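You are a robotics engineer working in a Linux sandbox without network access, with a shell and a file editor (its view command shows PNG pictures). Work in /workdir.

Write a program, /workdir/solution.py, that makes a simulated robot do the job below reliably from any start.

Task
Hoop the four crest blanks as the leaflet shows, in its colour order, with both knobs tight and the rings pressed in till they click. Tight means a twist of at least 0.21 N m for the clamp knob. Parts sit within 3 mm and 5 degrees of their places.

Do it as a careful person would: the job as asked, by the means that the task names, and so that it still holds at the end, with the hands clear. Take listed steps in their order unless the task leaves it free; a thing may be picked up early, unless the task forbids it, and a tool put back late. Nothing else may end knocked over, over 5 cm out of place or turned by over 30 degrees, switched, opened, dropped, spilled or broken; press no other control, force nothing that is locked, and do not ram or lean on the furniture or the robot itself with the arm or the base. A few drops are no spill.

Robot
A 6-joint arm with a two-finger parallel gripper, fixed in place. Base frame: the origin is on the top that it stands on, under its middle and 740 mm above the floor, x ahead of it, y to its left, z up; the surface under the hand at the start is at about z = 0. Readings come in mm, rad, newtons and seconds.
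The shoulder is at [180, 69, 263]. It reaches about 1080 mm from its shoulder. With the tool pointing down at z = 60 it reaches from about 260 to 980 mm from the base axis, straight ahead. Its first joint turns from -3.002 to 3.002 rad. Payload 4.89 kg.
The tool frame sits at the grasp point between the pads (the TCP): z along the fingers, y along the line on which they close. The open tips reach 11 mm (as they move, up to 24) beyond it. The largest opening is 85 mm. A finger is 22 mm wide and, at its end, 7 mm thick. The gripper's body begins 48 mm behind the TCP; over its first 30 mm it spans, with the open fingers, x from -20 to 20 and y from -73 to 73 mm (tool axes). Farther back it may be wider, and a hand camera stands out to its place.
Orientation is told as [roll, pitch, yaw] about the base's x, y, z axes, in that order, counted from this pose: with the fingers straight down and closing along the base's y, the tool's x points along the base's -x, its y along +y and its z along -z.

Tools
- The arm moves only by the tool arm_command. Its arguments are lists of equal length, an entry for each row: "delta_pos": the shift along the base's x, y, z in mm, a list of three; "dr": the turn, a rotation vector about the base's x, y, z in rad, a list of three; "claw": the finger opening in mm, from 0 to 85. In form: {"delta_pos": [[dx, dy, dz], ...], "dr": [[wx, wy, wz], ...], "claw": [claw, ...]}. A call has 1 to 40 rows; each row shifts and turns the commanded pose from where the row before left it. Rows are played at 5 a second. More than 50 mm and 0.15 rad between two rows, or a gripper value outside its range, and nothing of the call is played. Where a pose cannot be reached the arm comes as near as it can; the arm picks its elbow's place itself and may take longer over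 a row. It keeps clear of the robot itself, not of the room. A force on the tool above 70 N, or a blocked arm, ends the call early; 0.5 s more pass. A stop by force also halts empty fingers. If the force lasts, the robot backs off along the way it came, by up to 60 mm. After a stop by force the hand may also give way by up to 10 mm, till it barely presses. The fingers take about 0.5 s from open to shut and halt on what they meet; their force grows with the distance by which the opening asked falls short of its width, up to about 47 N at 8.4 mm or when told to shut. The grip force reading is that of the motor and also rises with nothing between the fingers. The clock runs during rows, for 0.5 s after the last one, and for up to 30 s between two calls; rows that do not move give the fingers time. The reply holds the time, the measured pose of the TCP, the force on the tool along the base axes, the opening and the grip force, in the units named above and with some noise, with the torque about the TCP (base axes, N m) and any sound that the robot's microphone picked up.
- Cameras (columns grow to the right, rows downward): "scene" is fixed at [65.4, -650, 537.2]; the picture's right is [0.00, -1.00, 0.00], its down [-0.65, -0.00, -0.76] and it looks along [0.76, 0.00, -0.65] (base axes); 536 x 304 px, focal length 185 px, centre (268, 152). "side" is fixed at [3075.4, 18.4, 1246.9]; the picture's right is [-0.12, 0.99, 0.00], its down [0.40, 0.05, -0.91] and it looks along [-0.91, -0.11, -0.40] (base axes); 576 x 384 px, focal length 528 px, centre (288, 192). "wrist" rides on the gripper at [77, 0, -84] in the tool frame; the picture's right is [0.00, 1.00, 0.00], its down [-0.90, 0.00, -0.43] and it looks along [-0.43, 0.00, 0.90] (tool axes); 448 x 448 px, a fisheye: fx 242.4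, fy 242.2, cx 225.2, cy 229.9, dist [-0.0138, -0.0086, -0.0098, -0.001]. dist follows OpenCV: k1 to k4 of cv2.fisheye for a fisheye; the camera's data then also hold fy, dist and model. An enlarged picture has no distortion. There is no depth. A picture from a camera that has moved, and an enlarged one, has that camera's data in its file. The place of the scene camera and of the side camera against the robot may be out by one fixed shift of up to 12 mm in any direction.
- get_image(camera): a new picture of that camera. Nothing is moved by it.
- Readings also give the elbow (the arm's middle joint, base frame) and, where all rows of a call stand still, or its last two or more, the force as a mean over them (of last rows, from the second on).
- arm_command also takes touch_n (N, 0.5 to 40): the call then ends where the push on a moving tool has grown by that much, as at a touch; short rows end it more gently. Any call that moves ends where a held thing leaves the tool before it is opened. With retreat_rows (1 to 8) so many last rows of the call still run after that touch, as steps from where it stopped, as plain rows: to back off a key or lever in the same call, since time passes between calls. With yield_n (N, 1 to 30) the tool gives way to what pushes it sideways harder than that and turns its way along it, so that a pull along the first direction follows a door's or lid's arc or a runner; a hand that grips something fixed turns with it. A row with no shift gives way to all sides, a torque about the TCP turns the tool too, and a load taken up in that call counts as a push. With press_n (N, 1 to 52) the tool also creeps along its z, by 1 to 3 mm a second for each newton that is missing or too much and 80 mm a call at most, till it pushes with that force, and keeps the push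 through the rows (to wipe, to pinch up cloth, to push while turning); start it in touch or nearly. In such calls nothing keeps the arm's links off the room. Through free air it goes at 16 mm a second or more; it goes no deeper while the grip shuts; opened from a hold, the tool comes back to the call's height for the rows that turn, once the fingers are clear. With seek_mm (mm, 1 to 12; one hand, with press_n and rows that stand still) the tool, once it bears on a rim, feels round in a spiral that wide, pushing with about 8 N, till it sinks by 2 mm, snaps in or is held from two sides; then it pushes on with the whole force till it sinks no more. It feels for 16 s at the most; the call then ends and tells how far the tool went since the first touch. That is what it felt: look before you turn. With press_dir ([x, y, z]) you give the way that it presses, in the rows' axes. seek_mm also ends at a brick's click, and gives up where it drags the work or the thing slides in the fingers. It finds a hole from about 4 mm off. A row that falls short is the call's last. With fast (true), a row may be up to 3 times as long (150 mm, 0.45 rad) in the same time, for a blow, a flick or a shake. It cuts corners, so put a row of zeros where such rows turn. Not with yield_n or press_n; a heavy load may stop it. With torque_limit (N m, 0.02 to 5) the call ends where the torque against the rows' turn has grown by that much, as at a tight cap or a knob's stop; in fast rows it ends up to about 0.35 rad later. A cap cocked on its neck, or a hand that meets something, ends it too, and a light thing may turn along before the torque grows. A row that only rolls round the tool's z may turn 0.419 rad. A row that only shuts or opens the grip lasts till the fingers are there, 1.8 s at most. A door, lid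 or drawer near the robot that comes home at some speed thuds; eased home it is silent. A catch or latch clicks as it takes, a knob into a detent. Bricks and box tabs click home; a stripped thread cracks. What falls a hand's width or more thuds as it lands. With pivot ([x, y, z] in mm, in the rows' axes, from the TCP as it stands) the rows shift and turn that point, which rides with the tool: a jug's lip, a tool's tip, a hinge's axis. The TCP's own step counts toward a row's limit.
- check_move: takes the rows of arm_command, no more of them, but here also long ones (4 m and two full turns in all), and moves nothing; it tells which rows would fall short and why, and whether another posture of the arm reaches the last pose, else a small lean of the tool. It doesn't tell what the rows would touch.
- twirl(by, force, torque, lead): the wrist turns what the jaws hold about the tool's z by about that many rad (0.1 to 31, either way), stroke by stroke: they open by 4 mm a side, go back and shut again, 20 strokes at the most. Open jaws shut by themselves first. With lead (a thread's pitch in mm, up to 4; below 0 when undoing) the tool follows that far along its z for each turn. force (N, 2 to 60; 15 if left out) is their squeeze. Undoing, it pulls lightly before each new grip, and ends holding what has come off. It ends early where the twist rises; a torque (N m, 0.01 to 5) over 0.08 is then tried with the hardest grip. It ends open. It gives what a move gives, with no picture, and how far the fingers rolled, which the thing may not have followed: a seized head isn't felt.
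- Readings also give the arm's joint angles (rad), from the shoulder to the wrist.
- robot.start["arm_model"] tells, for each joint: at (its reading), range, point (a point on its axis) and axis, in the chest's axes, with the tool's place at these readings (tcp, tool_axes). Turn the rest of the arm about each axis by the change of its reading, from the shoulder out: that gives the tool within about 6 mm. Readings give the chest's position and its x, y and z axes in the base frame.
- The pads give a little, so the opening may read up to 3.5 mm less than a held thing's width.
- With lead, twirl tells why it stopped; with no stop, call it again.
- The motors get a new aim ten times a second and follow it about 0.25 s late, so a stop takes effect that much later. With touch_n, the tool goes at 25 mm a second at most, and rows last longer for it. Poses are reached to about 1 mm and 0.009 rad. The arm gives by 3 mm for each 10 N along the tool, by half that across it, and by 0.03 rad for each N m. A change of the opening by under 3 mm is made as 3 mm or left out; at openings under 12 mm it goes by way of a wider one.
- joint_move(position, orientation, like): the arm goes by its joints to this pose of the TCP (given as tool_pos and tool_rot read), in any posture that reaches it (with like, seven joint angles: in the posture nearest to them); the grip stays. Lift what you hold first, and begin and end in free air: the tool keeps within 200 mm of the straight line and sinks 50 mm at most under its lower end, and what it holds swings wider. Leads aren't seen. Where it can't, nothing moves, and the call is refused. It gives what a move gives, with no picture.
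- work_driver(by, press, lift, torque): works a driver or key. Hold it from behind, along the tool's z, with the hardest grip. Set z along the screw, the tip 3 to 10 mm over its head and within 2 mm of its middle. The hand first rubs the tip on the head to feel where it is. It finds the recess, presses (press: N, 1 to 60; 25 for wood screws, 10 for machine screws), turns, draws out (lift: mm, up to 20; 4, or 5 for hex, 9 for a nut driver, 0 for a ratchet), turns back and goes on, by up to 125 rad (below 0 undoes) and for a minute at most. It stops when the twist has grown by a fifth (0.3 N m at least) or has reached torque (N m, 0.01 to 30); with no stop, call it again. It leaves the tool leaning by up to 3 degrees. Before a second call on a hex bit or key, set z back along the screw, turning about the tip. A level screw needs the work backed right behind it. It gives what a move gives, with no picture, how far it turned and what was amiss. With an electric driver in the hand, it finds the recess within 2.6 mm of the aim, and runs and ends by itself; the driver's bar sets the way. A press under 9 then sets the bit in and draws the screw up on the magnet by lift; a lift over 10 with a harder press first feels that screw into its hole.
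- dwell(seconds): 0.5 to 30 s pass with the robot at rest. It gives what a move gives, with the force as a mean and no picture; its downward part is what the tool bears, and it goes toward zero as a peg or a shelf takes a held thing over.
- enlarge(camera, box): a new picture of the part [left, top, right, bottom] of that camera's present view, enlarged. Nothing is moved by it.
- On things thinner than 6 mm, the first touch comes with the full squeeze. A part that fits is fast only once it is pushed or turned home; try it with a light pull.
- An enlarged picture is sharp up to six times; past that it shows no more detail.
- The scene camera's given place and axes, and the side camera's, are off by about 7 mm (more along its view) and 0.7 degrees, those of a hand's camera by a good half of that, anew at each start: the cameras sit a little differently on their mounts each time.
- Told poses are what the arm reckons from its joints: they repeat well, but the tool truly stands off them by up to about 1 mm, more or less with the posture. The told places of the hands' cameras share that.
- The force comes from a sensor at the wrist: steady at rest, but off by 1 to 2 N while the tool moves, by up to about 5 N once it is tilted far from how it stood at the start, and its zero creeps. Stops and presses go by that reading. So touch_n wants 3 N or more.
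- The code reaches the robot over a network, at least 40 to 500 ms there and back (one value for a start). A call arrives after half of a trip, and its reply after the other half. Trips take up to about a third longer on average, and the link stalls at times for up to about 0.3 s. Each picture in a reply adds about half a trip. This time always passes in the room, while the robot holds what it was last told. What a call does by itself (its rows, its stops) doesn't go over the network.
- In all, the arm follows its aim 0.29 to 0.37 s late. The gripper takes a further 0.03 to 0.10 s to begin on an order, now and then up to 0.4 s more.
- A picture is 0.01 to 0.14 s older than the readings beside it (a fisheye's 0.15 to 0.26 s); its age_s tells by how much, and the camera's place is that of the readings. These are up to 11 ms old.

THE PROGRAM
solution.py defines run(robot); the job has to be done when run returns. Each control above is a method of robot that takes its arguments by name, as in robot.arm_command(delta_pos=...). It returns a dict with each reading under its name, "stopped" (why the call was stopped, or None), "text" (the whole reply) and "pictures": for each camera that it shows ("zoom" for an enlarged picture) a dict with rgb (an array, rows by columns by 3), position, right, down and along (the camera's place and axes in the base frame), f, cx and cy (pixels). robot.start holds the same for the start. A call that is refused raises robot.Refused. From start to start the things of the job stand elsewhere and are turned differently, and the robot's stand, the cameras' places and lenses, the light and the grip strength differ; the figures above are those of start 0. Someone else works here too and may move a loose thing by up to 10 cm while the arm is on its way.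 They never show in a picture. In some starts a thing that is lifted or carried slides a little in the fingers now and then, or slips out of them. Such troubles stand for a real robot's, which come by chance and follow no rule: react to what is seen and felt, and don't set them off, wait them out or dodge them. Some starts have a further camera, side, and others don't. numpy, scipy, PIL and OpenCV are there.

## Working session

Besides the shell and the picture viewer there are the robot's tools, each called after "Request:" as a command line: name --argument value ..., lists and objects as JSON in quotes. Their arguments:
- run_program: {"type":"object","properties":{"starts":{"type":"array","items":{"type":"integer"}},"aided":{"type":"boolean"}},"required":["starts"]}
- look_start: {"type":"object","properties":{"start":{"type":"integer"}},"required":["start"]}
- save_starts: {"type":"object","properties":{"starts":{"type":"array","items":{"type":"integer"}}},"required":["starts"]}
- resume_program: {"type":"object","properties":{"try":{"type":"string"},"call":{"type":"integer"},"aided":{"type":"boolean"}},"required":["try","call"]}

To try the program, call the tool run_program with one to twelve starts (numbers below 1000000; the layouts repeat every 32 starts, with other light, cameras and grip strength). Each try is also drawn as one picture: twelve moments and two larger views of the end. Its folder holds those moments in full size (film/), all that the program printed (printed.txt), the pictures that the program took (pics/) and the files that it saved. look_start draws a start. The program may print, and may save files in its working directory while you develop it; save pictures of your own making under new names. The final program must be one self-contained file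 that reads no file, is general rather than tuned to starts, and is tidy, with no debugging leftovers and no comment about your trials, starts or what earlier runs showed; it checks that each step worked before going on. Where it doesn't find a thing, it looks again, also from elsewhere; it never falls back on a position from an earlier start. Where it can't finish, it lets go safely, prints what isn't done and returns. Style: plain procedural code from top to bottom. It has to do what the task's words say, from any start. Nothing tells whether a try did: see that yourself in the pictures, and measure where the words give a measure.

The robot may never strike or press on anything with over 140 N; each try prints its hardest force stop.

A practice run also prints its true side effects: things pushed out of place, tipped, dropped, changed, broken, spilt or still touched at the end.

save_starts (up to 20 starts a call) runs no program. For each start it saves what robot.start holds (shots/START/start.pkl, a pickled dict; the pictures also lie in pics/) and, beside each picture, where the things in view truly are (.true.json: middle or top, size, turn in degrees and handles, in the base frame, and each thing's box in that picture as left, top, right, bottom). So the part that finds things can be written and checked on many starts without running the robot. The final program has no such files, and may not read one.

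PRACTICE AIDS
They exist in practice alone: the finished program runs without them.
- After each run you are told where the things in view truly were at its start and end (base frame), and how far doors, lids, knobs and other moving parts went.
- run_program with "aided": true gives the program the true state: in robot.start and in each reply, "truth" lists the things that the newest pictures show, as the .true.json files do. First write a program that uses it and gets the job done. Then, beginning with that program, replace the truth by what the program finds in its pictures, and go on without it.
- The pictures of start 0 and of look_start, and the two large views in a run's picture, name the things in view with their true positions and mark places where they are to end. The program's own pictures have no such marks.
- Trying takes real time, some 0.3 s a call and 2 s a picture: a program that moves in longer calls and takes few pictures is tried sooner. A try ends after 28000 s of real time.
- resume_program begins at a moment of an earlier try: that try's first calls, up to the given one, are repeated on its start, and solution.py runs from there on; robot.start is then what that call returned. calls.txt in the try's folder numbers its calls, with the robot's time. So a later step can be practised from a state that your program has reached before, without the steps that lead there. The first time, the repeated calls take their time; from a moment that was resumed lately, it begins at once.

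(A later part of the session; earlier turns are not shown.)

```bash
cd /workdir; cat src/a_head.py src/b_geom.py src/c_move.py
```

```text
"""Hoops four crest blanks: frame onto the plate, two knobs, backings, blanks in the leaflet's order, rings.

Lengths are in mm and angles in rad. A pose is a pair (rotation matrix, position). The plate's and the
frame's own axes have x along them, y toward the fence and z up. A hand's yaw points from its camera to
its fingers.
"""
import itertools

import cv2
import numpy as np
from scipy import ndimage
from scipy.optimize import least_squares
from scipy.spatial.transform import Rotation

UP = np.array([0.0, 0.0, 1.0])
WRIST_LENGTH, WRIST_NEAREST = 242.0, 293.0
CLEAR_HEIGHT = 45.0

PLATE_TOP, STUD_TOP, FENCE_TOP = 12.0, 25.0, 20.0
STUDS = [np.array([x, 12.0, 0.0]) for x in (-168.0, 168.0)]
SOCKETS = [np.array([x, 0.0, 0.0]) for x in (-102.0, -34.0, 34.0, 102.0)]
FRAME_THICK, COLLAR_TOP = 5.0, 15.0
FLOOR = PLATE_TOP + FRAME_THICK
POST_TOP, RING_TOP = 19.0, 37.0
KNOB_TORQUE, THREAD_PITCH = 0.3, 1.25
NUDGES = np.array([[0, 0, 0], [0, 0, 0], [0.9, 0, 0], [-0.9, 0, 0], [0, 0.9, 0], [0, -0.9, 0]])
TRIES = 6
LEAFLET_LEAN, DRAWING_HEIGHT = np.radians(30), 59.0

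# Round parts. rests: the heights that one may lie at, the usual one first. Radii: circles are the edges on its top
# and rims those that show from afar; foot is the lower edge that shows, with its wall facing out (1) or in (-1);
# face is the band that has its colour. hold: how far under its top it is held, and how far up the fingers.
PARTS = {
    "knob": {"width": 31.5, "height": 22.0, "rests": (0.0, PLATE_TOP), "circles": (4.35, 15.0), "rims": (15.3,),
             "foot": (15.7, 1), "face": (6, 13), "hold": (6.0, 7.0), "claw": 20.0},
    "backing": {"width": 44.0, "height": 2.0, "rests": (POST_TOP, 0.0, 10.0), "circles": (22.0,), "rims": (22.0,),
                "foot": (22.0, 1), "face": (0, 17), "hold": (1.0, 3.5), "claw": 40.0},
    "blank": {"width": 44.0, "height": 3.0, "rests": (POST_TOP, 0.0, 10.0), "circles": (19.5, 21.9), "rims": (22.0,),
              "foot": (21.9, 1), "face": (0, 17), "hold": (1.5, 4.0), "claw": 40.0},
    "ring": {"width": 52.0, "height": 15.0, "rests": (0.0, PLATE_TOP), "circles": (18.2,), "rims": (18.2, 25.0),
             "foot": (18.3, -1), "face": (19.5, 23.5), "hold": (4.0, 4.0), "claw": 44.0},
}

state = {}


class Trouble(Exception):
    """A step that can't be finished."""


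# ---------------------------------------------------------------- geometry

def wrap(angle):
    return (angle + np.pi) % (2 * np.pi) - np.pi


def unit(vector):
    return vector / np.linalg.norm(vector, axis=-1, keepdims=True)


def turn(yaw):
    return Rotation.from_rotvec(UP * yaw).as_matrix()


def yaw_of(rotation):
    return np.arctan2(rotation[1, 0] - rotation[0, 1], rotation[0, 0] + rotation[1, 1])


def lean_of(rotation):
    """The rotation vector, in the turned axes, of the tilt that is left when the yaw is taken out."""
    return Rotation.from_matrix(turn(-yaw_of(rotation)) @ rotation).as_rotvec()


def leaning(yaw, angle):
    """A hand's rotation with the fingers pointing forward by this angle, and closing level."""
    return turn(yaw) @ Rotation.from_rotvec([0, -angle, 0]).as_matrix()


def tilt_of(rotation):
    return np.arccos(np.clip(rotation[2, 2], -1, 1))


def at_height(point, z):
    return np.array([point[0], point[1], z], float)


def gap(a, b):
    return np.hypot(a[0] - b[0], a[1] - b[1])


def outward(pose, points):
    return np.asarray(points, float) @ pose[0].T + pose[1]


def inward(pose, points):
    return (np.asarray(points, float) - pose[1]) @ pose[0]


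def relative(pose, other):
    """The other pose in this one's axes."""
    return pose[0].T @ other[0], inward(pose, other[1])


def carried(pose, other):
    """The pose in the room of one that is given in this one's axes."""
    return pose[0] @ other[0], outward(pose, other[1])


def grid(xs, ys, z):
    x, y = np.meshgrid(xs, ys)
    return np.stack([x, y, np.full(x.shape, float(z))], -1)


def tip_reach(opening):
    """How far the finger tips stand beyond the TCP."""
    return np.sqrt(57.0 ** 2 - (opening / 2 - 5) ** 2) - 32.9


# ---------------------------------------------------------------- moving

def read_arm(model):
    """Takes the place of the first joint and the arm's measures from the robot's own model."""
    points = np.array(model["point"], float)
    local = (points - points[0]) @ turn(model["at"][0])
    state["pivot"] = points[0]
    state["aside"] = local[6, 1]
    state["span"] = sum(np.linalg.norm((local[b] - local[a])[[0, 2]]) for a, b in ((2, 3), (3, 4)))
    state["shoulder"] = state["now"]["chest position"][2]


def hand():
    return Rotation.from_euler("xyz", state["now"]["tool_rot"]).as_matrix(), np.array(state["now"]["tool_pos"], float)


def heading(point):
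    """The first joint's angle that puts the hand over this point."""
    x, y = (point - state["pivot"])[:2]
    return np.arctan2(y, x) - np.arcsin(min(1.0, state["aside"] / np.hypot(x, y)))


def farthest(z):
    """How far from the first joint the hand gets at this height, pointing down."""
    rise = z + WRIST_LENGTH - state["shoulder"]
    return np.hypot(np.sqrt((state["span"] - 8) ** 2 - rise ** 2) + 100, state["aside"])


def within_reach(point):
    away = at_height(point - state["pivot"], 0)
    distance = np.clip(np.linalg.norm(away), WRIST_NEAREST + 10, farthest(point[2]) - 15)
    return at_height(state["pivot"] + unit(away) * distance, point[2])


def reachable(position, rotation):
    wrist = position + WRIST_LENGTH * rotation[:, 2]
    most = farthest(wrist[2] - WRIST_LENGTH) - 100 * (1 - rotation[2, 2]) - 6
    return WRIST_NEAREST < gap(wrist, state["pivot"]) < most and abs(wrap(yaw_of(rotation) - heading(wrist))) < 2.65


def play(shifts, turns, **options):
    """Plays rows and keeps track of the commanded pose; after a stop that is the measured one."""
    for first in range(0, len(shifts), 40):
        shift, spin = np.array(shifts[first:first + 40], float), np.array(turns[first:first + 40], float)
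        reply = state["robot"].arm_command(delta_pos=shift.tolist(), dr=spin.tolist(),
                                           claw=[float(state["claw"])] * len(shift), **options)
        state["now"] = reply
        rotation, position = state["aim"]
        for step in spin:
            rotation = Rotation.from_rotvec(step).as_matrix() @ rotation
        state["aim"] = rotation, position + shift.sum(0)
        if reply["stopped"] or "press_n" in options or "out of reach" in reply["text"]:
            state["aim"] = hand()
            break
    return reply


def move(position, rotation=None, step=45.0, **options):
    """Goes round the base to the pose, turning the way that the last joint allows, and lets the arm settle."""
    start_rotation, start = state["aim"]
    rotation = start_rotation if rotation is None else rotation
    joints = state["now"]["joint angles"]
    wound = joints[0] - joints[6]
    yaw_from = wound + wrap(yaw_of(start_rotation) - wound)
    facing = joints[0] + wrap(heading(position + WRIST_LENGTH * rotation[:, 2]) - joints[0])
    yaw_to = facing + wrap(yaw_of(rotation) - facing)
    lean_from, lean_to = lean_of(start_rotation), lean_of(rotation)
    a, b = (complex(*(point - state["pivot"])[:2]) for point in (start, position))
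    length = np.linalg.norm([abs(b) - abs(a), np.angle(b / a) * max(abs(a), abs(b)), position[2] - start[2]])
    angle = abs(yaw_to - yaw_from) + np.linalg.norm(lean_to - lean_from)
    rows = int(max(1, np.ceil(length / step), np.ceil(angle / 0.14)))
    round_base = np.linspace(abs(a), abs(b), rows + 1) * np.exp(1j * (np.angle(a) + np.linspace(0, np.angle(b / a), rows + 1)))
    places = np.stack([round_base.real, round_base.imag, np.linspace(start[2], position[2], rows + 1)], 1)
    turns = (Rotation.from_rotvec(np.outer(np.linspace(yaw_from, yaw_to, rows + 1), UP))
             * Rotation.from_rotvec(np.linspace(lean_from, lean_to, rows + 1)))
    rest = np.zeros((0 if options else 2, 3))
    reply = play(np.vstack([np.diff(places, axis=0), rest]),
                 np.vstack([(turns[1:] * turns[:-1].inv()).as_rotvec(), rest]), **options)
    if reply["stopped"] and not options:
        raise Trouble(reply["stopped"])
    return reply


def go(position, rotation=None):
    """A move that has to arrive."""
    for _ in range(2):
        move(position, rotation)
        if np.linalg.norm(hand()[1] - position) < 3:
            return
    raise Trouble("the hand did not get to " + str(np.round(position)))


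def settle(position, rotation):
    """Goes to the pose as closely as the arm's steps of a millimetre allow."""
    go(position, rotation)
    for _ in range(2):
        short = (position - hand()[1]) * [1, 1, 0]
        if np.abs(short).max() < 0.6:
            return
        move(state["aim"][1] + np.round(short))


def feel_down(z, step, force):
    """Lowers the hand to this height at most. Tells whether it touched something."""
    stopped = move(at_height(state["aim"][1], z), step=step, touch_n=force)["stopped"]
    if stopped and "force" not in stopped:
        raise Trouble(stopped)
    return bool(stopped)


def rise(z):
    if state["aim"][1][2] < z - 0.5:
        move(at_height(state["aim"][1], z))


def clear_level():
    """The height of the TCP at which the hand and what it holds pass over everything on the table."""
    if state["held"] is None:
        return CLEAR_HEIGHT + 30
    return CLEAR_HEIGHT + state["held"]["below"]


def travel(position, rotation):
    """Goes over the things on the table to a pose above them; near the leaflet, only straight in and out."""
    rise(clear_level())
    plate = state["plate"]
    start, end = inward(plate, state["aim"][1]), inward(plate, position)
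    if gap(start, end) > 30 or abs(wrap(yaw_of(rotation) - yaw_of(state["aim"][0]))) > 0.3:
        if start[1] > 70:
            move(within_reach(outward(plate, [start[0], 50, start[2]])))
        if end[1] > 70:
            move(within_reach(outward(plate, [end[0], 50, end[2]])), rotation)
    go(position, rotation)


def set_claw(opening):
    state["claw"] = opening
    return play(np.zeros((3, 3)), np.zeros((3, 3)))
```

```bash
cd /workdir; cat src/h_grip.py src/i_steps.py src/z_run.py src/zz_dev.py
```

```text
# ---------------------------------------------------------------- handling round parts

def grip_point(kind, angle):
    """Where a part's axis is to pass between the fingers: with a leaning hand, nearer to their lower corner."""
    return np.array([-np.clip(15 * angle, -5, 5), 0, PARTS[kind]["hold"][1] - tip_reach(PARTS[kind]["width"])])


def grasp_position(kind, pose, rotation):
    angle = lean_of(pose[0].T @ rotation)[1]
    return outward(pose, -UP * PARTS[kind]["hold"][0]) - rotation @ grip_point(kind, -angle)


def obstacles(top):
    """Points round the things that stand near this part, and those of the plate unless the part lies on it."""
    spots = [state["clutter"][np.hypot(*(state["clutter"] - top[:2]).T) < 80]] if top[2] < 17.5 or top[2] > 22.5 else []
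    for other in state["loose"]:
        if 30 < gap(other["top"], top) < 110:
            spots.append(arc(other["top"], PARTS[other["kind"]]["width"] / 2, 40)[0][:, :2])
    if (np.abs(inward(state["plate"], top))[:2] > [195, 45]).any():
        for length, width in ((195, 45), (217, 14)):
            slab = grid(np.linspace(-length, length, 130), np.linspace(-width, width, 30), 0)
            spots.append(outward(state["plate"], slab).reshape(-1, 3)[:, :2])
    return np.concatenate(spots + [np.zeros((1, 2))])


def in_reach(position, rotation):
    """Asks the arm whether it gets to this pose from straight above it."""
    start_rotation, start = state["aim"]
    text = state["robot"].check_move(delta_pos=[(position - start).tolist()], claw=[state["claw"]],
                                     dr=[Rotation.from_matrix(rotation @ start_rotation.T).as_rotvec().tolist()])["text"]
    return "fall short" not in text


def grasp_rotations(kind, pose):
    """The hand's rotations for taking a part, the best first: room for the fingers and the hand, little lean."""
    top, half = pose[1], PARTS[kind]["width"] / 2 + 5
    near = obstacles(top)
    fingers = np.array([[x, side * y, -20] for x in (-11, 0, 11) for y in (half, half + 8) for side in (1, -1)])
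    body = np.array([[x, y, z] for x, y, z in ((20, 73, 40), (20, -73, 40), (-20, 73, 40), (-20, -73, 40),
                                               (-105, 25, 70), (-105, -25, 70))])
    failed = [yaw for place, yaw in state["misses"] if gap(place, top) < 20]
    ranked = []
    for swing, angle in itertools.product(np.arange(-2.55, 2.6, 0.15), np.linspace(-0.55, 0.55, 23)):
        rotation = pose[0] @ leaning(heading(top) + swing, angle)
        position = grasp_position(kind, pose, rotation)
        if not (reachable(position, rotation) and reachable(at_height(position, clear_level()), rotation)):
            continue
        tips = outward((rotation, position), fingers)
        room = np.linalg.norm(tips[:, None, :2] - near, axis=-1).min()
        beside = leaflet_room(np.vstack([tips, outward((rotation, position), body)])).min()
        again = sum(abs(np.sin(yaw - yaw_of(rotation))) < 0.4 for yaw in failed)
        skew = abs(rotation[2, 1])
        ranked.append((-min(room, 8) - min(beside, 15) + 25 * abs(angle) + 0.7 * abs(swing) + 4 * again + 20 * skew, rotation))
    if not ranked:
        raise Trouble("the " + kind + " is out of reach")
    return [rotation for _, rotation in sorted(ranked, key=lambda entry: entry[0])]


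def measure(view, kind, guesses, span):
    """A round part's pose from one close picture, starting at the best of the guesses; None if it is not there."""
    outline = round_outline(kind)
    pose, score = max((spot(view, guess, outline, span) for guess in guesses), key=lambda found: found[1])
    pose, share = fit([view], pose, outline, range(5), (2.0, 1.2, 0.7, 0.7))
    patch = grid(np.arange(-24, 25), np.arange(-24, 25), 0)
    paint = colours(view, outward(pose, patch)) / state["white"]
    colour = looks_like(kind, np.linalg.norm(patch, axis=-1), paint)
    print("  measure", kind, f"score {score:.2f} share {share:.2f}", pose[1], lean_of(pose[0]), "colour", colour)  #DEV
    return pose if share > 0.4 and score > 0.3 and colour is not None else None


def locate(sighting):
    """The exact pose of a sighted part, seen from above it; one that lies as usual is taken to be level."""
    kind, top = sighting["kind"], sighting["top"]
    part = PARTS[kind]
    view = close_view(top, 50)
    heights = [rest + part["height"] for rest in part["rests"]]
    pose = measure(view, kind, [(np.eye(3), at_height(top, z)) for z in heights], 16)
    if pose is None:
        return None
    for z in heights[:2]:
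        if abs(pose[1][2] - z) < 3 and tilt_of(pose[0]) < 0.12:
            level = np.eye(3), pose[1] + (view["eye"] - pose[1]) * (z - pose[1][2]) / (view["eye"][2] - pose[1][2])
            return fit([view], level, round_outline(kind), (0, 1), (1.0, 0.7))[0]
    return pose[0] @ turn(-yaw_of(pose[0])), pose[1]


def holds():
    return state["held"] is not None and abs(state["now"]["width"] - state["held"]["width"]) < 2.5


def take(sighting):
    """Picks a sighted part up and lifts it clear."""
    kind, part = sighting["kind"], PARTS[sighting["kind"]]
    opening = part["width"] + 10
    state["loose"] = [other for other in state["loose"] if gap(other["top"], sighting["top"]) > 20]
    pose = np.eye(3), sighting["top"]
    rotation = grasp_rotations(kind, pose)[0]
    state["claw"] = opening
    travel(at_height(grasp_position(kind, pose, rotation), clear_level()), rotation)
    pose = locate(sighting)
    if pose is None:
        state["empty"].append(sighting)
        raise Trouble("no " + kind + " where one was seen")
    if tilt_of(pose[0]) > 0 or not reachable(grasp_position(kind, pose, rotation), rotation):
        rotation = grasp_rotations(kind, pose)[0]
    position = grasp_position(kind, pose, rotation)
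    print("  take", kind, pose[1], "swing", round(wrap(yaw_of(rotation) - heading(position)), 2), "lean", lean_of(rotation))  #DEV
    state["misses"].append((pose[1], yaw_of(rotation)))
    go(at_height(position, position[2] + 20), rotation)
    if feel_down(position[2], 2.5, 4):
        if hand()[1][2] - position[2] + tip_reach(part["width"]) - tip_reach(opening) > sum(part["hold"]) + 1:
            raise Trouble("a finger met something beside the " + kind)
        move(hand()[1] + UP * (tip_reach(part["width"]) - tip_reach(opening)))
    set_claw(part["claw"])
    if abs(state["now"]["width"] - part["width"]) > 2.5:
        raise Trouble("the " + kind + " was not gripped")
    rim = carried(relative(hand(), pose), (np.eye(3), -UP * part["height"]))[1]
    state["held"] = {"kind": kind, "pose": relative(hand(), pose), "width": state["now"]["width"], "origin": hand(),
                     "opening": opening, "below": max(-rim[2], tip_reach(part["width"]) + 11 * tilt_of(rotation))}
    rise(clear_level())


def hold_over(place, yaws):
    """Carries the held part, level, to above the place, with the first of these yaws that the arm can take."""
    axis = state["held"]["pose"][0][:, 2]
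    for yaw in yaws:
        rotation = leaning(yaw, np.arctan2(axis[0], axis[2]))
        position = at_height(place - rotation @ state["held"]["pose"][1], clear_level())
        if reachable(position, rotation):
            return travel(position, rotation)
    raise Trouble("the place is out of reach")


def regard_held():
    """Measures how the part sits between the fingers now."""
    held = state["held"]
    if not holds():
        raise Trouble("the " + held["kind"] + " slipped out")
    guess = carried(hand(), held["pose"])
    pose = measure(close_view(guess[1], 42), held["kind"], [guess], 9)
    if pose is None:
        raise Trouble("the " + held["kind"] + " can't be made out in the fingers")
    pose = relative(hand(), pose)
    print("  in hand: moved", pose[1] - held["pose"][1], "axis", pose[0][:, 2] - held["pose"][0][:, 2])  #DEV
    if pose[0][:, 2] @ held["pose"][0][:, 2] > np.cos(0.05):
        pose = held["pose"][0], pose[1]
    held["pose"] = pose


def lower_onto(place, rim, sink, force):
    """Centres the held part over the place and lowers it until it touches. Gives the height of its underside."""
    held = state["held"]
    height, axis = PARTS[held["kind"]]["height"], held["pose"][0][:, 2]
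    rotation = leaning(yaw_of(state["aim"][0]), np.arctan2(axis[0], axis[2]))
    position = at_height(place, rim + height + 4) - rotation @ held["pose"][1]
    settle(position, rotation)
    feel_down(position[2] - 4 - sink, 1.0, force)
    print("  lowered: off", (outward(hand(), held["pose"][1]) - place)[:2], "underside", outward(hand(), held["pose"][1])[2] - height)  #DEV
    return outward(hand(), held["pose"][1])[2] - height


def release(opening):
    state["held"] = None
    set_claw(opening)


def let_go():
    """Puts back what the hand still holds, opens it and lifts it clear."""
    if holds():
        rotation, position = state["held"]["origin"]
        travel(at_height(position, max(clear_level(), position[2] + 15)), rotation)
        feel_down(position[2] - 2, 2.0, 4)
    if state["held"] is not None:
        release(state["held"]["opening"])
    elif state["now"]["finger_force"] > 3:
        release(min(85.0, state["now"]["width"] + 6))
    rise(clear_level())


# ---------------------------------------------------------------- the frame

def frame_views(pose, reach, radius):
    return [close_view(outward(pose, [x, 0, FRAME_THICK]), radius) for x in (-reach, reach)]


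def across(pose):
    """The hand's rotation that closes along the frame, with the camera away from the leaflet."""
    return pose[0] @ turn(np.pi / 2 * np.sign(pose[0][:, 0] @ state["plate"][0][:, 0]))


def look_at_frame(guess):
    """The frame's pose from above it, with its holes on the side of its y."""
    state["claw"] = 40.0
    travel(at_height(guess[1], 125), turn(yaw_of(across(guess))))
    views = frame_views(guess, 105, 100)
    pose, _ = fit(views, guess, frame_outline, (0, 1, 2, 5), (12, 6), greenness)
    pose, share = fit(views, pose, frame_outline, range(6), (6, 3, 1.5, 1, 1), greenness)
    marks = []
    for side in (1, -1):
        mark = 0.0
        for view, stud in zip(views, STUDS):
            patch = grid(np.arange(-8, 9), np.arange(-8, 9), 0)
            rgb = np.log(colours(view, outward(pose, patch + stud * [1, side, 1] + UP * FRAME_THICK)) + 25)
            radii = np.linalg.norm(patch, axis=-1)
            mark += np.abs(rgb[radii < 3.5] - np.median(rgb[radii > 6], 0)).mean()
        marks.append(mark)
    print("  frame", inward(state["plate"], pose[1]), "yaw", np.degrees(yaw_of(state["plate"][0].T @ pose[0])).round(2), lean_of(pose[0]) * 1e3, f"share {share:.2f}", np.array(marks))  #DEV
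    if share < 0.5 or max(marks) < 2 * min(marks):
        raise Trouble("the frame is not where it was seen")
    return pose if marks[0] > marks[1] else (pose[0] @ turn(np.pi), pose[1])


def frame_seated(pose):
    ends = inward(state["plate"], outward(pose, STUDS)) - STUDS - UP * PLATE_TOP
    return np.abs(ends).max() < 2.5 and tilt_of(pose[0]) < 0.04


def take_frame(pose):
    """Grips the frame by the walls of its two middle collars and lifts it."""
    rotation = across(pose)
    position = outward(pose, UP * (FRAME_THICK + 1.5 + tip_reach(28)))
    go(position + UP * 22, rotation)
    if feel_down(position[2], 2.5, 5) and hand()[1][2] > position[2] + 3:
        raise Trouble("a finger met a collar")
    set_claw(15.0)
    if abs(state["now"]["width"] - 28.2) > 3:
        raise Trouble("the frame was not gripped")
    state["held"] = {"kind": "frame", "pose": relative(hand(), pose), "width": state["now"]["width"], "origin": hand(),
                     "opening": 38.0, "below": tip_reach(28)}
    rise(clear_level())


def hand_for(pose):
    """The hand's rotation and position that bring the held thing to this pose."""
    rotation = pose[0] @ state["held"]["pose"][0].T
    return rotation, pose[1] - rotation @ state["held"]["pose"][1]


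def seat_frame():
    """Turns the held frame round before the plate and lowers it over the studs."""
    plate, held = state["plate"], state["held"]
    turning_place = outward(plate, [0, -40, clear_level()])
    go(turning_place, turn(yaw_of(state["aim"][0])))
    rotation, position = hand_for((plate[0], outward(plate, UP * PLATE_TOP)))
    go(turning_place, rotation)
    for nudge in NUDGES:
        go(at_height(position, clear_level()), rotation)
        guess = carried(hand(), held["pose"])
        pose, share = fit(frame_views(guess, 85, 65), guess, frame_outline, range(6), (8, 4, 2, 1, 0.7), greenness)
        print("  frame in hand", inward(guess, pose[1]), Rotation.from_matrix(guess[0].T @ pose[0]).as_rotvec() * 1e3, f"share {share:.2f}")  #DEV
        if share < 0.5 or not holds():
            raise Trouble("the frame is not in the fingers as it should be")
        held["pose"] = relative(hand(), pose)
        rotation, position = hand_for((plate[0], outward(plate, nudge + UP * PLATE_TOP)))
        settle(position + UP * (STUD_TOP - PLATE_TOP + 4), rotation)
        feel_down(position[2] - 3, 1.0, 5)
        print("  frame lowered", inward(plate, outward(carried(hand(), held["pose"]), STUDS)).ravel())  #DEV
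        if hand()[1][2] < position[2] + 2.5:
            return release(38.0)
    raise Trouble("the frame does not go over the studs")


def mount_frame():
    if state["frame"] is None:
        raise Trouble("the frame was not found")
    pose = look_at_frame(state["frame"])
    if not frame_seated(pose):
        take_frame(pose)
        seat_frame()
        if not frame_seated(look_at_frame((state["plate"][0], outward(state["plate"], UP * PLATE_TOP)))):
            raise Trouble("the frame does not lie on the plate")


def along_plate(place):
    """The two yaws that keep the fingers in the collars' gaps, the handier first."""
    yaw = yaw_of(state["plate"][0])
    return sorted((yaw, yaw + np.pi), key=lambda candidate: abs(wrap(candidate - heading(place))))


def measure_sockets():
    """The middles of the clamped frame's sockets, each seen from above it."""
    plate = state["plate"]
    state["claw"] = 70.0
    state["sockets"] = []
    for socket in SOCKETS:
        place = outward(plate, socket + UP * FLOOR)
        travel(at_height(place, clear_level()), turn(along_plate(place)[0]))
        pose, share = fit([close_view(place, 45)], (plate[0], outward(plate, UP * PLATE_TOP)), frame_outline,
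                          (0, 1), (2, 1, 0.6), greenness)
        print("  socket", inward(plate, pose[1]), f"share {share:.2f}")  #DEV
        if share < 0.5 or not frame_seated(pose):
            raise Trouble("a socket can't be made out")
        state["sockets"].append(outward(pose, socket + UP * FRAME_THICK))


# ---------------------------------------------------------------- knobs, discs and rings

def choose(kind, place, count, hue=None):
    """Of the likeliest sightings of a kind, a part that has strayed onto the plate or else the nearest."""
    def doubt(sighting):
        return 0.2 * sum(other["kind"] == kind and gap(other["top"], sighting["top"]) < 15 for other in state["empty"])

    found = [sighting for sighting in state["loose"] if sighting["kind"] == kind
             and all(gap(sighting["top"], other) > 15 for other in state["placed"][kind])
             and (hue is None or abs(np.angle(hue_of(sighting["colour"]) / hue)) < 0.35)]
    found = sorted(found, key=lambda sighting: doubt(sighting) - sighting["score"])[:count]
    if not found:
        raise Trouble("no " + kind + " was found")
    return min(found, key=lambda sighting: gap(sighting["top"], place) + 1000 * doubt(sighting)
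               - 1000 * (np.abs(inward(state["plate"], sighting["top"]))[:2] < [195, 45]).all())


def start_thread(stud):
    """Turns the held knob onto the stud under a light push. Tells whether it then resists a light pull."""
    rotation, position = state["aim"]
    pivot = at_height(stud, position[2]) - position
    play(np.zeros((18, 3)), np.tile(-0.14 * UP, (18, 1)), press_n=6, press_dir=[0, 0, -1], pivot=pivot.tolist())
    print("  turned", hand()[1] - position)  #DEV
    stopped = move(hand()[1] + UP * 5, step=1.0, touch_n=6)["stopped"]
    return bool(stopped) and "force" in stopped


def fit_knob(index):
    stud = outward(state["plate"], STUDS[index])
    take(choose("knob", stud, 2 - len(state["placed"]["knob"])))
    for nudge in NUDGES:
        hold_over(stud, heading(stud) + np.array([1.3, 2.4, 0.0]))
        regard_held()
        lower_onto(stud + state["plate"][0] @ nudge, STUD_TOP, 4, 4)
        if start_thread(stud):
            break
    else:
        raise Trouble("the knob does not take the thread")
    release(44.0)
    state["placed"]["knob"].append(stud)


def tighten_knob(index):
    """Screws a started knob down until the twist is there, and checks that it has come down on the frame."""
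    stud = outward(state["plate"], STUDS[index])
    part = PARTS["knob"]
    state["claw"] = 44.0
    rotation = turn(heading(stud))
    travel(at_height(stud, 95), rotation)
    guesses = [(np.eye(3), at_height(stud, z + part["height"])) for z in (FLOOR, STUD_TOP - 2)]
    pose = measure(close_view(guesses[1][1], 42), "knob", guesses, 4)
    if pose is None:
        raise Trouble("the knob is not on its stud")
    position = grasp_position("knob", (np.eye(3), at_height(stud, pose[1][2])), rotation)
    settle(position + UP * 20, rotation)
    if feel_down(position[2], 2.5, 4):
        raise Trouble("a finger met the knob")
    for _ in range(5):
        state["now"] = state["robot"].twirl(by=25, force=20, torque=KNOB_TORQUE, lead=THREAD_PITCH)
        state["aim"] = hand()
        tight = "torque asked for" in (state["now"]["stopped"] or "")
        if tight:
            break
    set_claw(44.0)
    move(at_height(stud, state["aim"][1][2]), turn(yaw_of(state["aim"][0])))
    rise(95)
    pose = measure(close_view(guesses[0][1], 42), "knob", guesses, 4)
    if not tight or pose is None or pose[1][2] > FLOOR + part["height"] + 3:
        raise Trouble("the knob is not tight")


def height_at(place, opening, expected):
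    """Feels with the finger tips for the top of what lies in a socket."""
    rise(COLLAR_TOP + PLATE_TOP + tip_reach(0) + 16)
    state["claw"] = opening
    settle(at_height(place, max(expected + 6, PLATE_TOP + COLLAR_TOP + 5) + tip_reach(opening)), turn(along_plate(place)[0]))
    feel_down(expected - 4 + tip_reach(opening), 1.0, 4)
    print("  height", hand()[1][2] - tip_reach(opening), "expected", expected)  #DEV
    return hand()[1][2] - tip_reach(opening)


def put_in_socket(kind, index):
    """Takes a part and lets it go once it is down between the socket's collars."""
    place, rim = state["sockets"][index], PLATE_TOP + COLLAR_TOP
    if kind == "blank":
        take(choose(kind, place, 1, state["order"][index]))
    else:
        take(choose(kind, place, len(SOCKETS) - len(state["placed"][kind])))
    for nudge in NUDGES:
        hold_over(place, along_plate(place))
        regard_held()
        if lower_onto(place + state["plate"][0] @ nudge, rim, 5 if kind == "ring" else 11, 3) < rim - 1.7:
            return release(PARTS[kind]["width"] + 4.5)
    raise Trouble("the " + kind + " does not go into its socket")


def lay_disc(kind, index):
    put_in_socket(kind, index)
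    place = state["sockets"][index]
    expected = FLOOR + PARTS["backing"]["height"] + (PARTS["blank"]["height"] if kind == "blank" else 0)
    if abs(height_at(place, 4.0, expected) - expected) > 1.7:
        raise Trouble("the " + kind + " does not lie flat in its socket")
    state["placed"][kind].append(place)


def set_ring(index):
    put_in_socket("ring", index)
    state["placed"]["ring"].append(state["sockets"][index])


def press_ring(index):
    """Presses on a ring's top with both finger tips until it clicks."""
    place = state["sockets"][index]
    before = height_at(place, 37.0, RING_TOP + 2)
    if not RING_TOP - 2 < before < RING_TOP + 4:
        raise Trouble("the ring does not sit in its socket")
    reply = play(np.zeros((8, 3)), np.zeros((8, 3)), press_n=50)
    print("  pressed", hand()[1][2] - tip_reach(37), reply.get("heard"))  #DEV
    rise(clear_level())
    if not any(sound in reply["text"] for sound in ("snap", "click")) and height_at(place, 37.0, RING_TOP) > RING_TOP + 0.8:
        raise Trouble("the ring did not click")


# ---------------------------------------------------------------- the job

def get_bearings():
    state["plate"] = find_plate()
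    if not calibrate():
        raise Trouble("the fence can't be measured")
    views = look_over_table()
    state["white"] = table_colour(views)
    read_leaflet()
    take_stock(views)


def persist(step, *arguments):
    """Does a step; after trouble it frees the hand, looks over the table and begins the step anew."""
    for tries_left in reversed(range(TRIES)):
        try:
            return step(*arguments)
        except (Trouble, state["robot"].Refused) as trouble:
            print("TROUBLE", step.__name__, arguments, trouble)  #DEV
            if not tries_left:
                raise
        let_go()
        if step is not get_bearings:
            take_stock(look_over_table())


def run(robot):
    state.update(robot=robot, now=robot.start, claw=85.0, mount=np.zeros(6), held=None, looks=0, misses=[], empty=[],
                 placed={kind: [] for kind in PARTS})
    state["aim"] = hand()
    read_arm(robot.start["arm_model"])
    lens = corrected(robot.start["pictures"]["wrist"], state["mount"])
    state["lens"] = dict(lens, eye=inward(hand(), lens["eye"]), axes=lens["axes"] @ hand()[0])

    steps = [("finding the plate and reading the leaflet", get_bearings), ("frame", mount_frame)]
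    for index in range(2):
        steps += [(f"knob {index + 1}", fit_knob, index), (f"tightening knob {index + 1}", tighten_knob, index)]
    steps.append(("finding the sockets", measure_sockets))
    steps += [(f"{kind} {index + 1}", lay_disc, kind, index) for kind in ("backing", "blank") for index in range(4)]
    for index in range(4):
        steps += [(f"ring {index + 1}", set_ring, index), (f"pressing ring {index + 1}", press_ring, index)]

    try:
        while steps:
            print("STEP", steps[0][0], _n[0])  #DEV
            save_point(steps)  #DEV
            persist(*steps[0][1:])
            steps.pop(0)
    except (Trouble, robot.Refused) as trouble:
        print("Stopped:", trouble)
        print("Not done:", ", ".join(step[0] for step in steps))
    let_go()
    rise(180)
    print("END")  #DEV

# ---- dev harness
import pickle as _pk, builtins as _bi
_LOG = open('log.txt', 'w')
def print(*a): _bi.print(f"[{state['now']['t']:.0f}]", *a, file=_LOG, flush=True)
np.set_printoptions(suppress=True, precision=2, linewidth=200)
_views = []
_as_view = as_view
def as_view(picture):
    v = _as_view(picture); v['call'] = _n[0]; v['truth'] = _truth[0]; _views.append(v)
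    return v
_n = [0]; _truth = [None]
_CALLS = open('calls.log', 'w')
class _Spy:
    def __init__(s, r): s.r = r; s.start = r.start; s.Refused = r.Refused; _truth[0] = r.start.get('truth')
    def __getattr__(s, name):
        f = getattr(s.r, name)
        def g(**k):
            r = f(**k); _n[0] += 1
            if r.get('truth'): _truth[0] = r['truth']
            o = {a: b for a, b in k.items() if a not in ('delta_pos', 'dr', 'claw')}
            if 'tool_pos' in r:
                skip = ('t', 'tool_pos', 'tool_rot', 'ft_force', 'ft_torque', 'width', 'finger_force', 'joint angles', 'elbow', 'chest position', 'chest axes', 'mean force', "joints allow a turn about the tool's z of")
                extra = ' '.join(l[:110] for l in r['text'].split('\n') if l.split(':')[0] not in skip)
                d = np.sum(k['delta_pos'], 0).round(1).tolist() if 'delta_pos' in k else ''
                _bi.print(_n[0], r['t'], name[:5], o or '', d, k.get('claw', [''])[-1], '>', r['tool_pos'], r['tool_rot'], 'F', r.get('mean force', r['ft_force']), 'Tz', r['ft_torque'][2], 'w', r['width'], r['finger_force'], extra, file=_CALLS, flush=True)
            else:
                _bi.print(_n[0], name, o, r['text'][:100] if name == 'check_move' else '', file=_CALLS, flush=True)
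            return r
        return g
import os as _os
_RESUME = None
def save_point(steps):
    global _RESUME
    if _RESUME:
        d = _pk.load(open(_RESUME, 'rb')); _RESUME = None
        keep = {k: state[k] for k in ('robot', 'now')}
        state.update(d['state']); state.update(keep); del steps[:len(steps) - d['left']]; _n[0] = d['call']
        print('RESUMED', steps[0][0])
    _pk.dump(dict(state={k: v for k, v in state.items() if k != 'robot'}, left=len(steps), call=_n[0]), open(f'point_{_n[0]}.pkl', 'wb'))
_run = run
def run(robot):
    try:
        _run(_Spy(robot))
    finally:
        _pk.dump(dict(views=_views, state={k: v for k, v in state.items() if k != 'robot'}, truth0=robot.start.get('truth')), open('dump.pkl', 'wb'))
```

```bash
cd /workdir; wc runs/014_start11/calls.log; sed -n 40,60p runs/014_start11/calls.log | cut -c1-400; echo ...; sed -n 84,104p runs/014_start11/calls.log | cut -c1-400; echo; tail -16 runs/014_start11/calls.log | cut -c1-400
```

```text
  160  3200 18438 runs/014_start11/calls.log
40 78.0 arm_c  [0.0, 0.0, 0.0] 38.0 > [510.9, -178.8, 68.5] [0.0, -0.003, 1.66] F [-0.47, 0.57, -0.59] Tz -0.02 w 38.1 0.1 
41 79.4 arm_c  [0.0, 0.0, 6.4] 38.0 > [510.9, -178.7, 74.7] [0.0, -0.003, 1.66] F [0.19, 0.22, -0.6] Tz -0.01 w 38.1 0.1 
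42 81.2 arm_c  [0.0, 0.0, 125.0] 85.0 > [510.9, -178.6, 200.3] [0.0, -0.003, 1.66] F [-0.41, 0.82, -0.13] Tz -0.02 w 84.8 0.2 
43 87.2 arm_c  [228.3, -66.1, 30.0] 85.0 > [738.9, -244.5, 228.7] [0.002, 0.0, -1.571] F [-0.34, 0.25, -0.64] Tz -0.01 w 84.8 0.0 
44 get_image {'camera': 'wrist'} 
45 90.5 arm_c  [-340.0, 0.1, 0.0] 85.0 > [399.5, -243.9, 228.6] [0.002, 0.0, -1.571] F [-0.48, 0.13, -0.68] Tz 0.0 w 84.8 0.0 
46 get_image {'camera': 'wrist'} 
47 96.5 arm_c  [-120.0, -10.0, 0.0] 85.0 > [278.9, -254.1, 228.6] [-0.004, 0.0, 1.569] F [0.83, 0.47, 0.02] Tz 0.0 w 84.8 0.0 
48 get_image {'camera': 'wrist'} 
49 99.5 arm_c  [290.0, -0.1, 0.0] 85.0 > [569.4, -254.5, 228.9] [0.0, 0.002, 1.576] F [0.19, 0.01, -0.31] Tz 0.01 w 84.8 0.1 
50 get_image {'camera': 'wrist'} 
51 102.7 arm_c  [290.0, -0.1, 0.0] 85.0 > [858.7, -253.9, 228.4] [0.0, 0.002, 1.576] F [0.33, 0.31, 0.13] Tz 0.0 w 84.8 0.1 
52 get_image {'camera': 'wrist'} 
53 112.0 arm_c  [-348.4, 30.1, -105.0] 40.0 > [510.5, -223.9, 124.0] [0.002, 0.0, 1.667] F [-0.22, 0.31, -0.25] Tz 0.02 w 39.7 0.2 
54 113.8 arm_c  [0.0, 46.5, 0.0] 40.0 > [510.5, -177.6, 123.9] [0.002, 0.0, 1.667] F [-0.05, 0.45, -0.37] Tz 0.0 w 39.7 0.1 
55 enlarge {'camera': 'wrist', 'box': [234, 111, 444, 321]} 
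56 enlarge {'camera': 'wrist', 'box': [6, 110, 216, 320]} 
57 115.9 arm_c  [-0.0, -1.2, -60.9] 40.0 > [510.5, -178.7, 62.8] [0.002, -0.002, 1.667] F [0.38, -0.24, -0.04] Tz 0.01 w 39.7 0.1 
58 118.5 arm_c {'touch_n': 5} [0.0, 0.0, -22.0] 40.0 > [510.6, -178.5, 41.1] [0.002, -0.002, 1.667] F [-0.4, 0.6, 0.1] Tz 0.0 w 39.7 0.1 
59 120.2 arm_c  [0.0, 0.0, 0.0] 15.0 > [510.6, -178.4, 41.2] [0.0, 0.0, 1.667] F [-0.21, 0.11, 0.27] Tz -0.02 w 28.2 48.6 
60 121.5 arm_c  [0.0, 0.0, 26.3] 15.0 > [510.5, -178.3, 67.4] [0.002, 0.0, 1.667] F [-0.26, 0.77, -1.81] Tz -0.02 w 28.2 49.6 
...
84 165.6 arm_c {'press_n': 6, 'press_dir': [0, 0, -1], 'pivot': [1.660138243902452, -0.09203646210323768, 0.0]} [0.0, 0.0, 0.0] 20.0 > [332.7, -262.5, 56.1] [0.0, 0.068, -2.351] F [-0.7, 0.5, 5.1] Tz -0.01 w 31.7 48.3 
85 167.4 arm_c {'touch_n': 6} [0.0, 0.0, 5.0] 20.0 > [332.3, -261.7, 58.8] [-0.002, 0.068, -2.349] F [-0.1, 0.2, -1.3] Tz -0.01 w 31.7 48.5 
86 168.8 arm_c  [0.0, 0.0, 15.8] 20.0 > [332.1, -261.7, 74.6] [-0.002, 0.068, -2.349] F [-0.07, -0.01, -1.01] Tz -0.02 w 31.7 48.9 
87 173.8 arm_c  [-3.2, -0.2, 0.0] 20.0 > [329.0, -262.0, 74.6] [-0.002, 0.08, 0.159] F [-0.46, 0.09, -0.51] Tz -0.01 w 31.4 47.4 
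88 enlarge {'camera': 'wrist', 'box': [145, 207, 306, 368]} 
89 175.6 arm_c  [0.4, -0.0, -12.9] 20.0 > [329.0, -261.7, 62.2] [-0.003, 0.08, 0.159] F [-0.18, -0.26, -0.04] Tz 0.0 w 31.4 47.9 
90 177.0 arm_c  [1.0, -1.0, 0.0] 20.0 > [329.7, -262.6, 61.9] [-0.002, 0.08, 0.159] F [-0.43, -0.08, -0.51] Tz 0.01 w 31.4 46.6 
91 179.3 arm_c {'touch_n': 4} [0.0, 0.0, -8.0] 20.0 > [329.5, -262.6, 56.1] [-0.003, 0.08, 0.159] F [-0.3, 0.1, 0.3] Tz 0.0 w 31.4 47.5 stopped in row 8: the force on the tool changed by as much as was asked; the commanded pose now lies on the ro
92 183.7 arm_c {'press_n': 6, 'press_dir': [0, 0, -1], 'pivot': [1.6853396105375964, -0.17790344452612317, 0.0]} [0.0, 0.0, 0.0] 20.0 > [333.5, -262.7, 56.2] [0.0, 0.08, -2.353] F [-0.6, 0.0, 5.4] Tz 0.01 w 31.4 47.3 
93 185.5 arm_c {'touch_n': 6} [0.0, 0.0, 5.0] 20.0 > [333.3, -262.3, 58.9] [0.002, 0.082, -2.353] F [0.2, 0.4, -1.5] Tz -0.02 w 31.4 48.1 
94 186.9 arm_c  [0.0, 0.0, 15.7] 20.0 > [333.3, -262.5, 74.6] [0.002, 0.082, -2.353] F [0.19, 0.06, -1.06] Tz 0.01 w 31.4 47.6 
95 191.9 arm_c  [-3.5, -0.0, 0.0] 20.0 > [329.3, -262.2, 74.0] [-0.002, 0.075, 0.162] F [0.25, -0.28, -0.54] Tz -0.02 w 31.4 47.8 
96 193.3 arm_c  [0.0, 0.0, 0.0] 20.0 > [329.3, -262.2, 74.0] [-0.002, 0.075, 0.161] F [0.23, -0.3, -0.54] Tz -0.01 w 31.4 47.7 
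97 197.1 arm_c  [240.0, -77.4, 0.0] 20.0 > [569.8, -339.4, 74.3] [-0.009, 0.0, -1.562] F [0.3, 0.09, -0.75] Tz -0.02 w 31.4 47.4 
98 202.5 arm_c {'touch_n': 4} [0.0, 0.0, -47.0] 20.0 > [569.8, -339.1, 31.9] [-0.009, 0.0, -1.562] F [0.1, -0.2, 0.9] Tz -0.01 w 31.4 47.6 stopped in row 24: the force on the tool changed by as much as was asked; the commanded pose now lies on the r
99 204.1 arm_c  [0.0, 0.0, 0.0] 41.5 > [569.8, -339.1, 31.8] [-0.009, 0.0, -1.56] F [-0.01, -0.07, 0.14] Tz 0.0 w 41.9 0.0 
100 205.5 arm_c  [0.0, 0.0, 43.1] 41.5 > [569.9, -339.3, 75.2] [-0.009, 0.0, -1.562] F [-0.25, -0.09, -0.33] Tz -0.01 w 41.9 0.1 
101 207.3 arm_c  [0.0, 0.0, 125.0] 85.0 > [569.5, -339.4, 200.0] [-0.009, 0.0, -1.56] F [-0.29, 0.4, -0.42] Tz -0.03 w 85.1 0.1 
102 209.1 arm_c  [29.4, 34.2, 90.0] 85.0 > [599.1, -305.0, 289.6] [0.002, -0.004, -1.571] F [0.11, 0.05, -0.65] Tz -0.02 w 85.1 0.0 
103 get_image {'camera': 'wrist'} 
104 212.3 arm_c  [-340.0, 0.1, 0.0] 85.0 > [258.9, -305.0, 290.2] [0.004, -0.004, -1.571] F [-0.73, -0.19, -0.32] Tz 0.01 w 85.1 0.0 

145 436.8 arm_c  [-139.5, 177.4, 0.0] 20.0 > [666.8, -262.5, 76.9] [0.002, 0.005, 0.686] F [0.06, 0.01, -0.42] Tz 0.02 w 32.0 49.1 
146 enlarge {'camera': 'wrist', 'box': [142, 205, 309, 372]} 
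147 438.4 arm_c  [-1.0, -1.2, -11.7] 20.0 > [665.8, -263.5, 65.2] [-0.004, 0.082, 0.684] F [-0.18, -0.24, -0.08] Tz 0.01 w 32.0 48.1 
148 440.8 arm_c {'touch_n': 4} [0.0, 0.0, -8.0] 20.0 > [665.6, -263.6, 57.3] [-0.004, 0.08, 0.684] F [0.1, 0.6, -0.4] Tz 0.02 w 32.0 49.4 
149 445.3 arm_c {'press_n': 6, 'press_dir': [0, 0, -1], 'pivot': [1.2311117258327613, 0.7793206014444536, 0.0]} [0.0, 0.0, 0.0] 20.0 > [668.0, -262.0, 56.2] [0.007, 0.077, -1.833] F [0.7, -0.7, 6.1] Tz 0.02 w 32.0 48.7 
150 447.1 arm_c {'touch_n': 6} [0.0, 0.0, 5.0] 20.0 > [667.4, -261.5, 58.1] [0.003, 0.078, -1.833] F [0.1, -0.1, -0.7] Tz 0.0 w 32.0 48.7 
151 448.5 arm_c  [0.0, 0.0, 15.9] 20.0 > [667.5, -261.6, 73.9] [0.003, 0.078, -1.833] F [0.25, 0.22, -0.66] Tz -0.01 w 32.0 48.8 
152 453.5 arm_c  [-2.0, -1.7, 0.0] 20.0 > [665.9, -263.5, 74.5] [-0.005, 0.08, 0.688] F [-0.14, 0.13, -0.78] Tz 0.0 w 32.0 48.9 
153 enlarge {'camera': 'wrist', 'box': [145, 207, 306, 368]} 
154 455.2 arm_c  [-0.1, 0.1, -11.9] 20.0 > [665.3, -262.7, 62.1] [-0.005, 0.081, 0.686] F [0.24, 0.02, -0.02] Tz 0.02 w 32.0 48.9 
155 456.6 arm_c  [0.0, -0.0, 0.0] 20.0 > [665.3, -262.8, 62.2] [-0.005, 0.081, 0.686] F [0.3, -0.03, 0.1] Tz 0.01 w 32.0 48.7 
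156 458.0 arm_c  [0.0, 0.0, 11.9] 20.0 > [665.3, -262.8, 74.3] [-0.005, 0.081, 0.686] F [0.24, -0.01, -0.36] Tz -0.02 w 32.0 49.2 
157 461.4 arm_c  [140.9, -175.9, 0.0] 20.0 > [806.4, -438.9, 73.9] [-0.009, 0.004, -0.688] F [0.2, 0.34, -0.57] Tz 0.01 w 32.0 49.2 
158 462.8 arm_c  [0.0, 0.0, 0.0] 20.0 > [806.3, -438.9, 73.9] [-0.009, 0.004, -0.688] F [-0.13, 0.69, -0.78] Tz 0.01 w 32.0 48.7 
159 464.2 arm_c  [0.0, 0.0, 0.0] 20.0 > [806.3, -438.9, 73.9] [-0.009, 0.004, -0.688] F [-0.14, 0.71, -0.81] Tz 0.01 w 32.0 48.5 
160 465.6 arm_c  [0.0, 0.0, 0.0] 20.0 > [806.3, -438.9, 73.9] [-0.009, 0.004, -0.688] F [-0.13, 0.71, -0.88] Tz 0.01 w 32.0 48.5 
```

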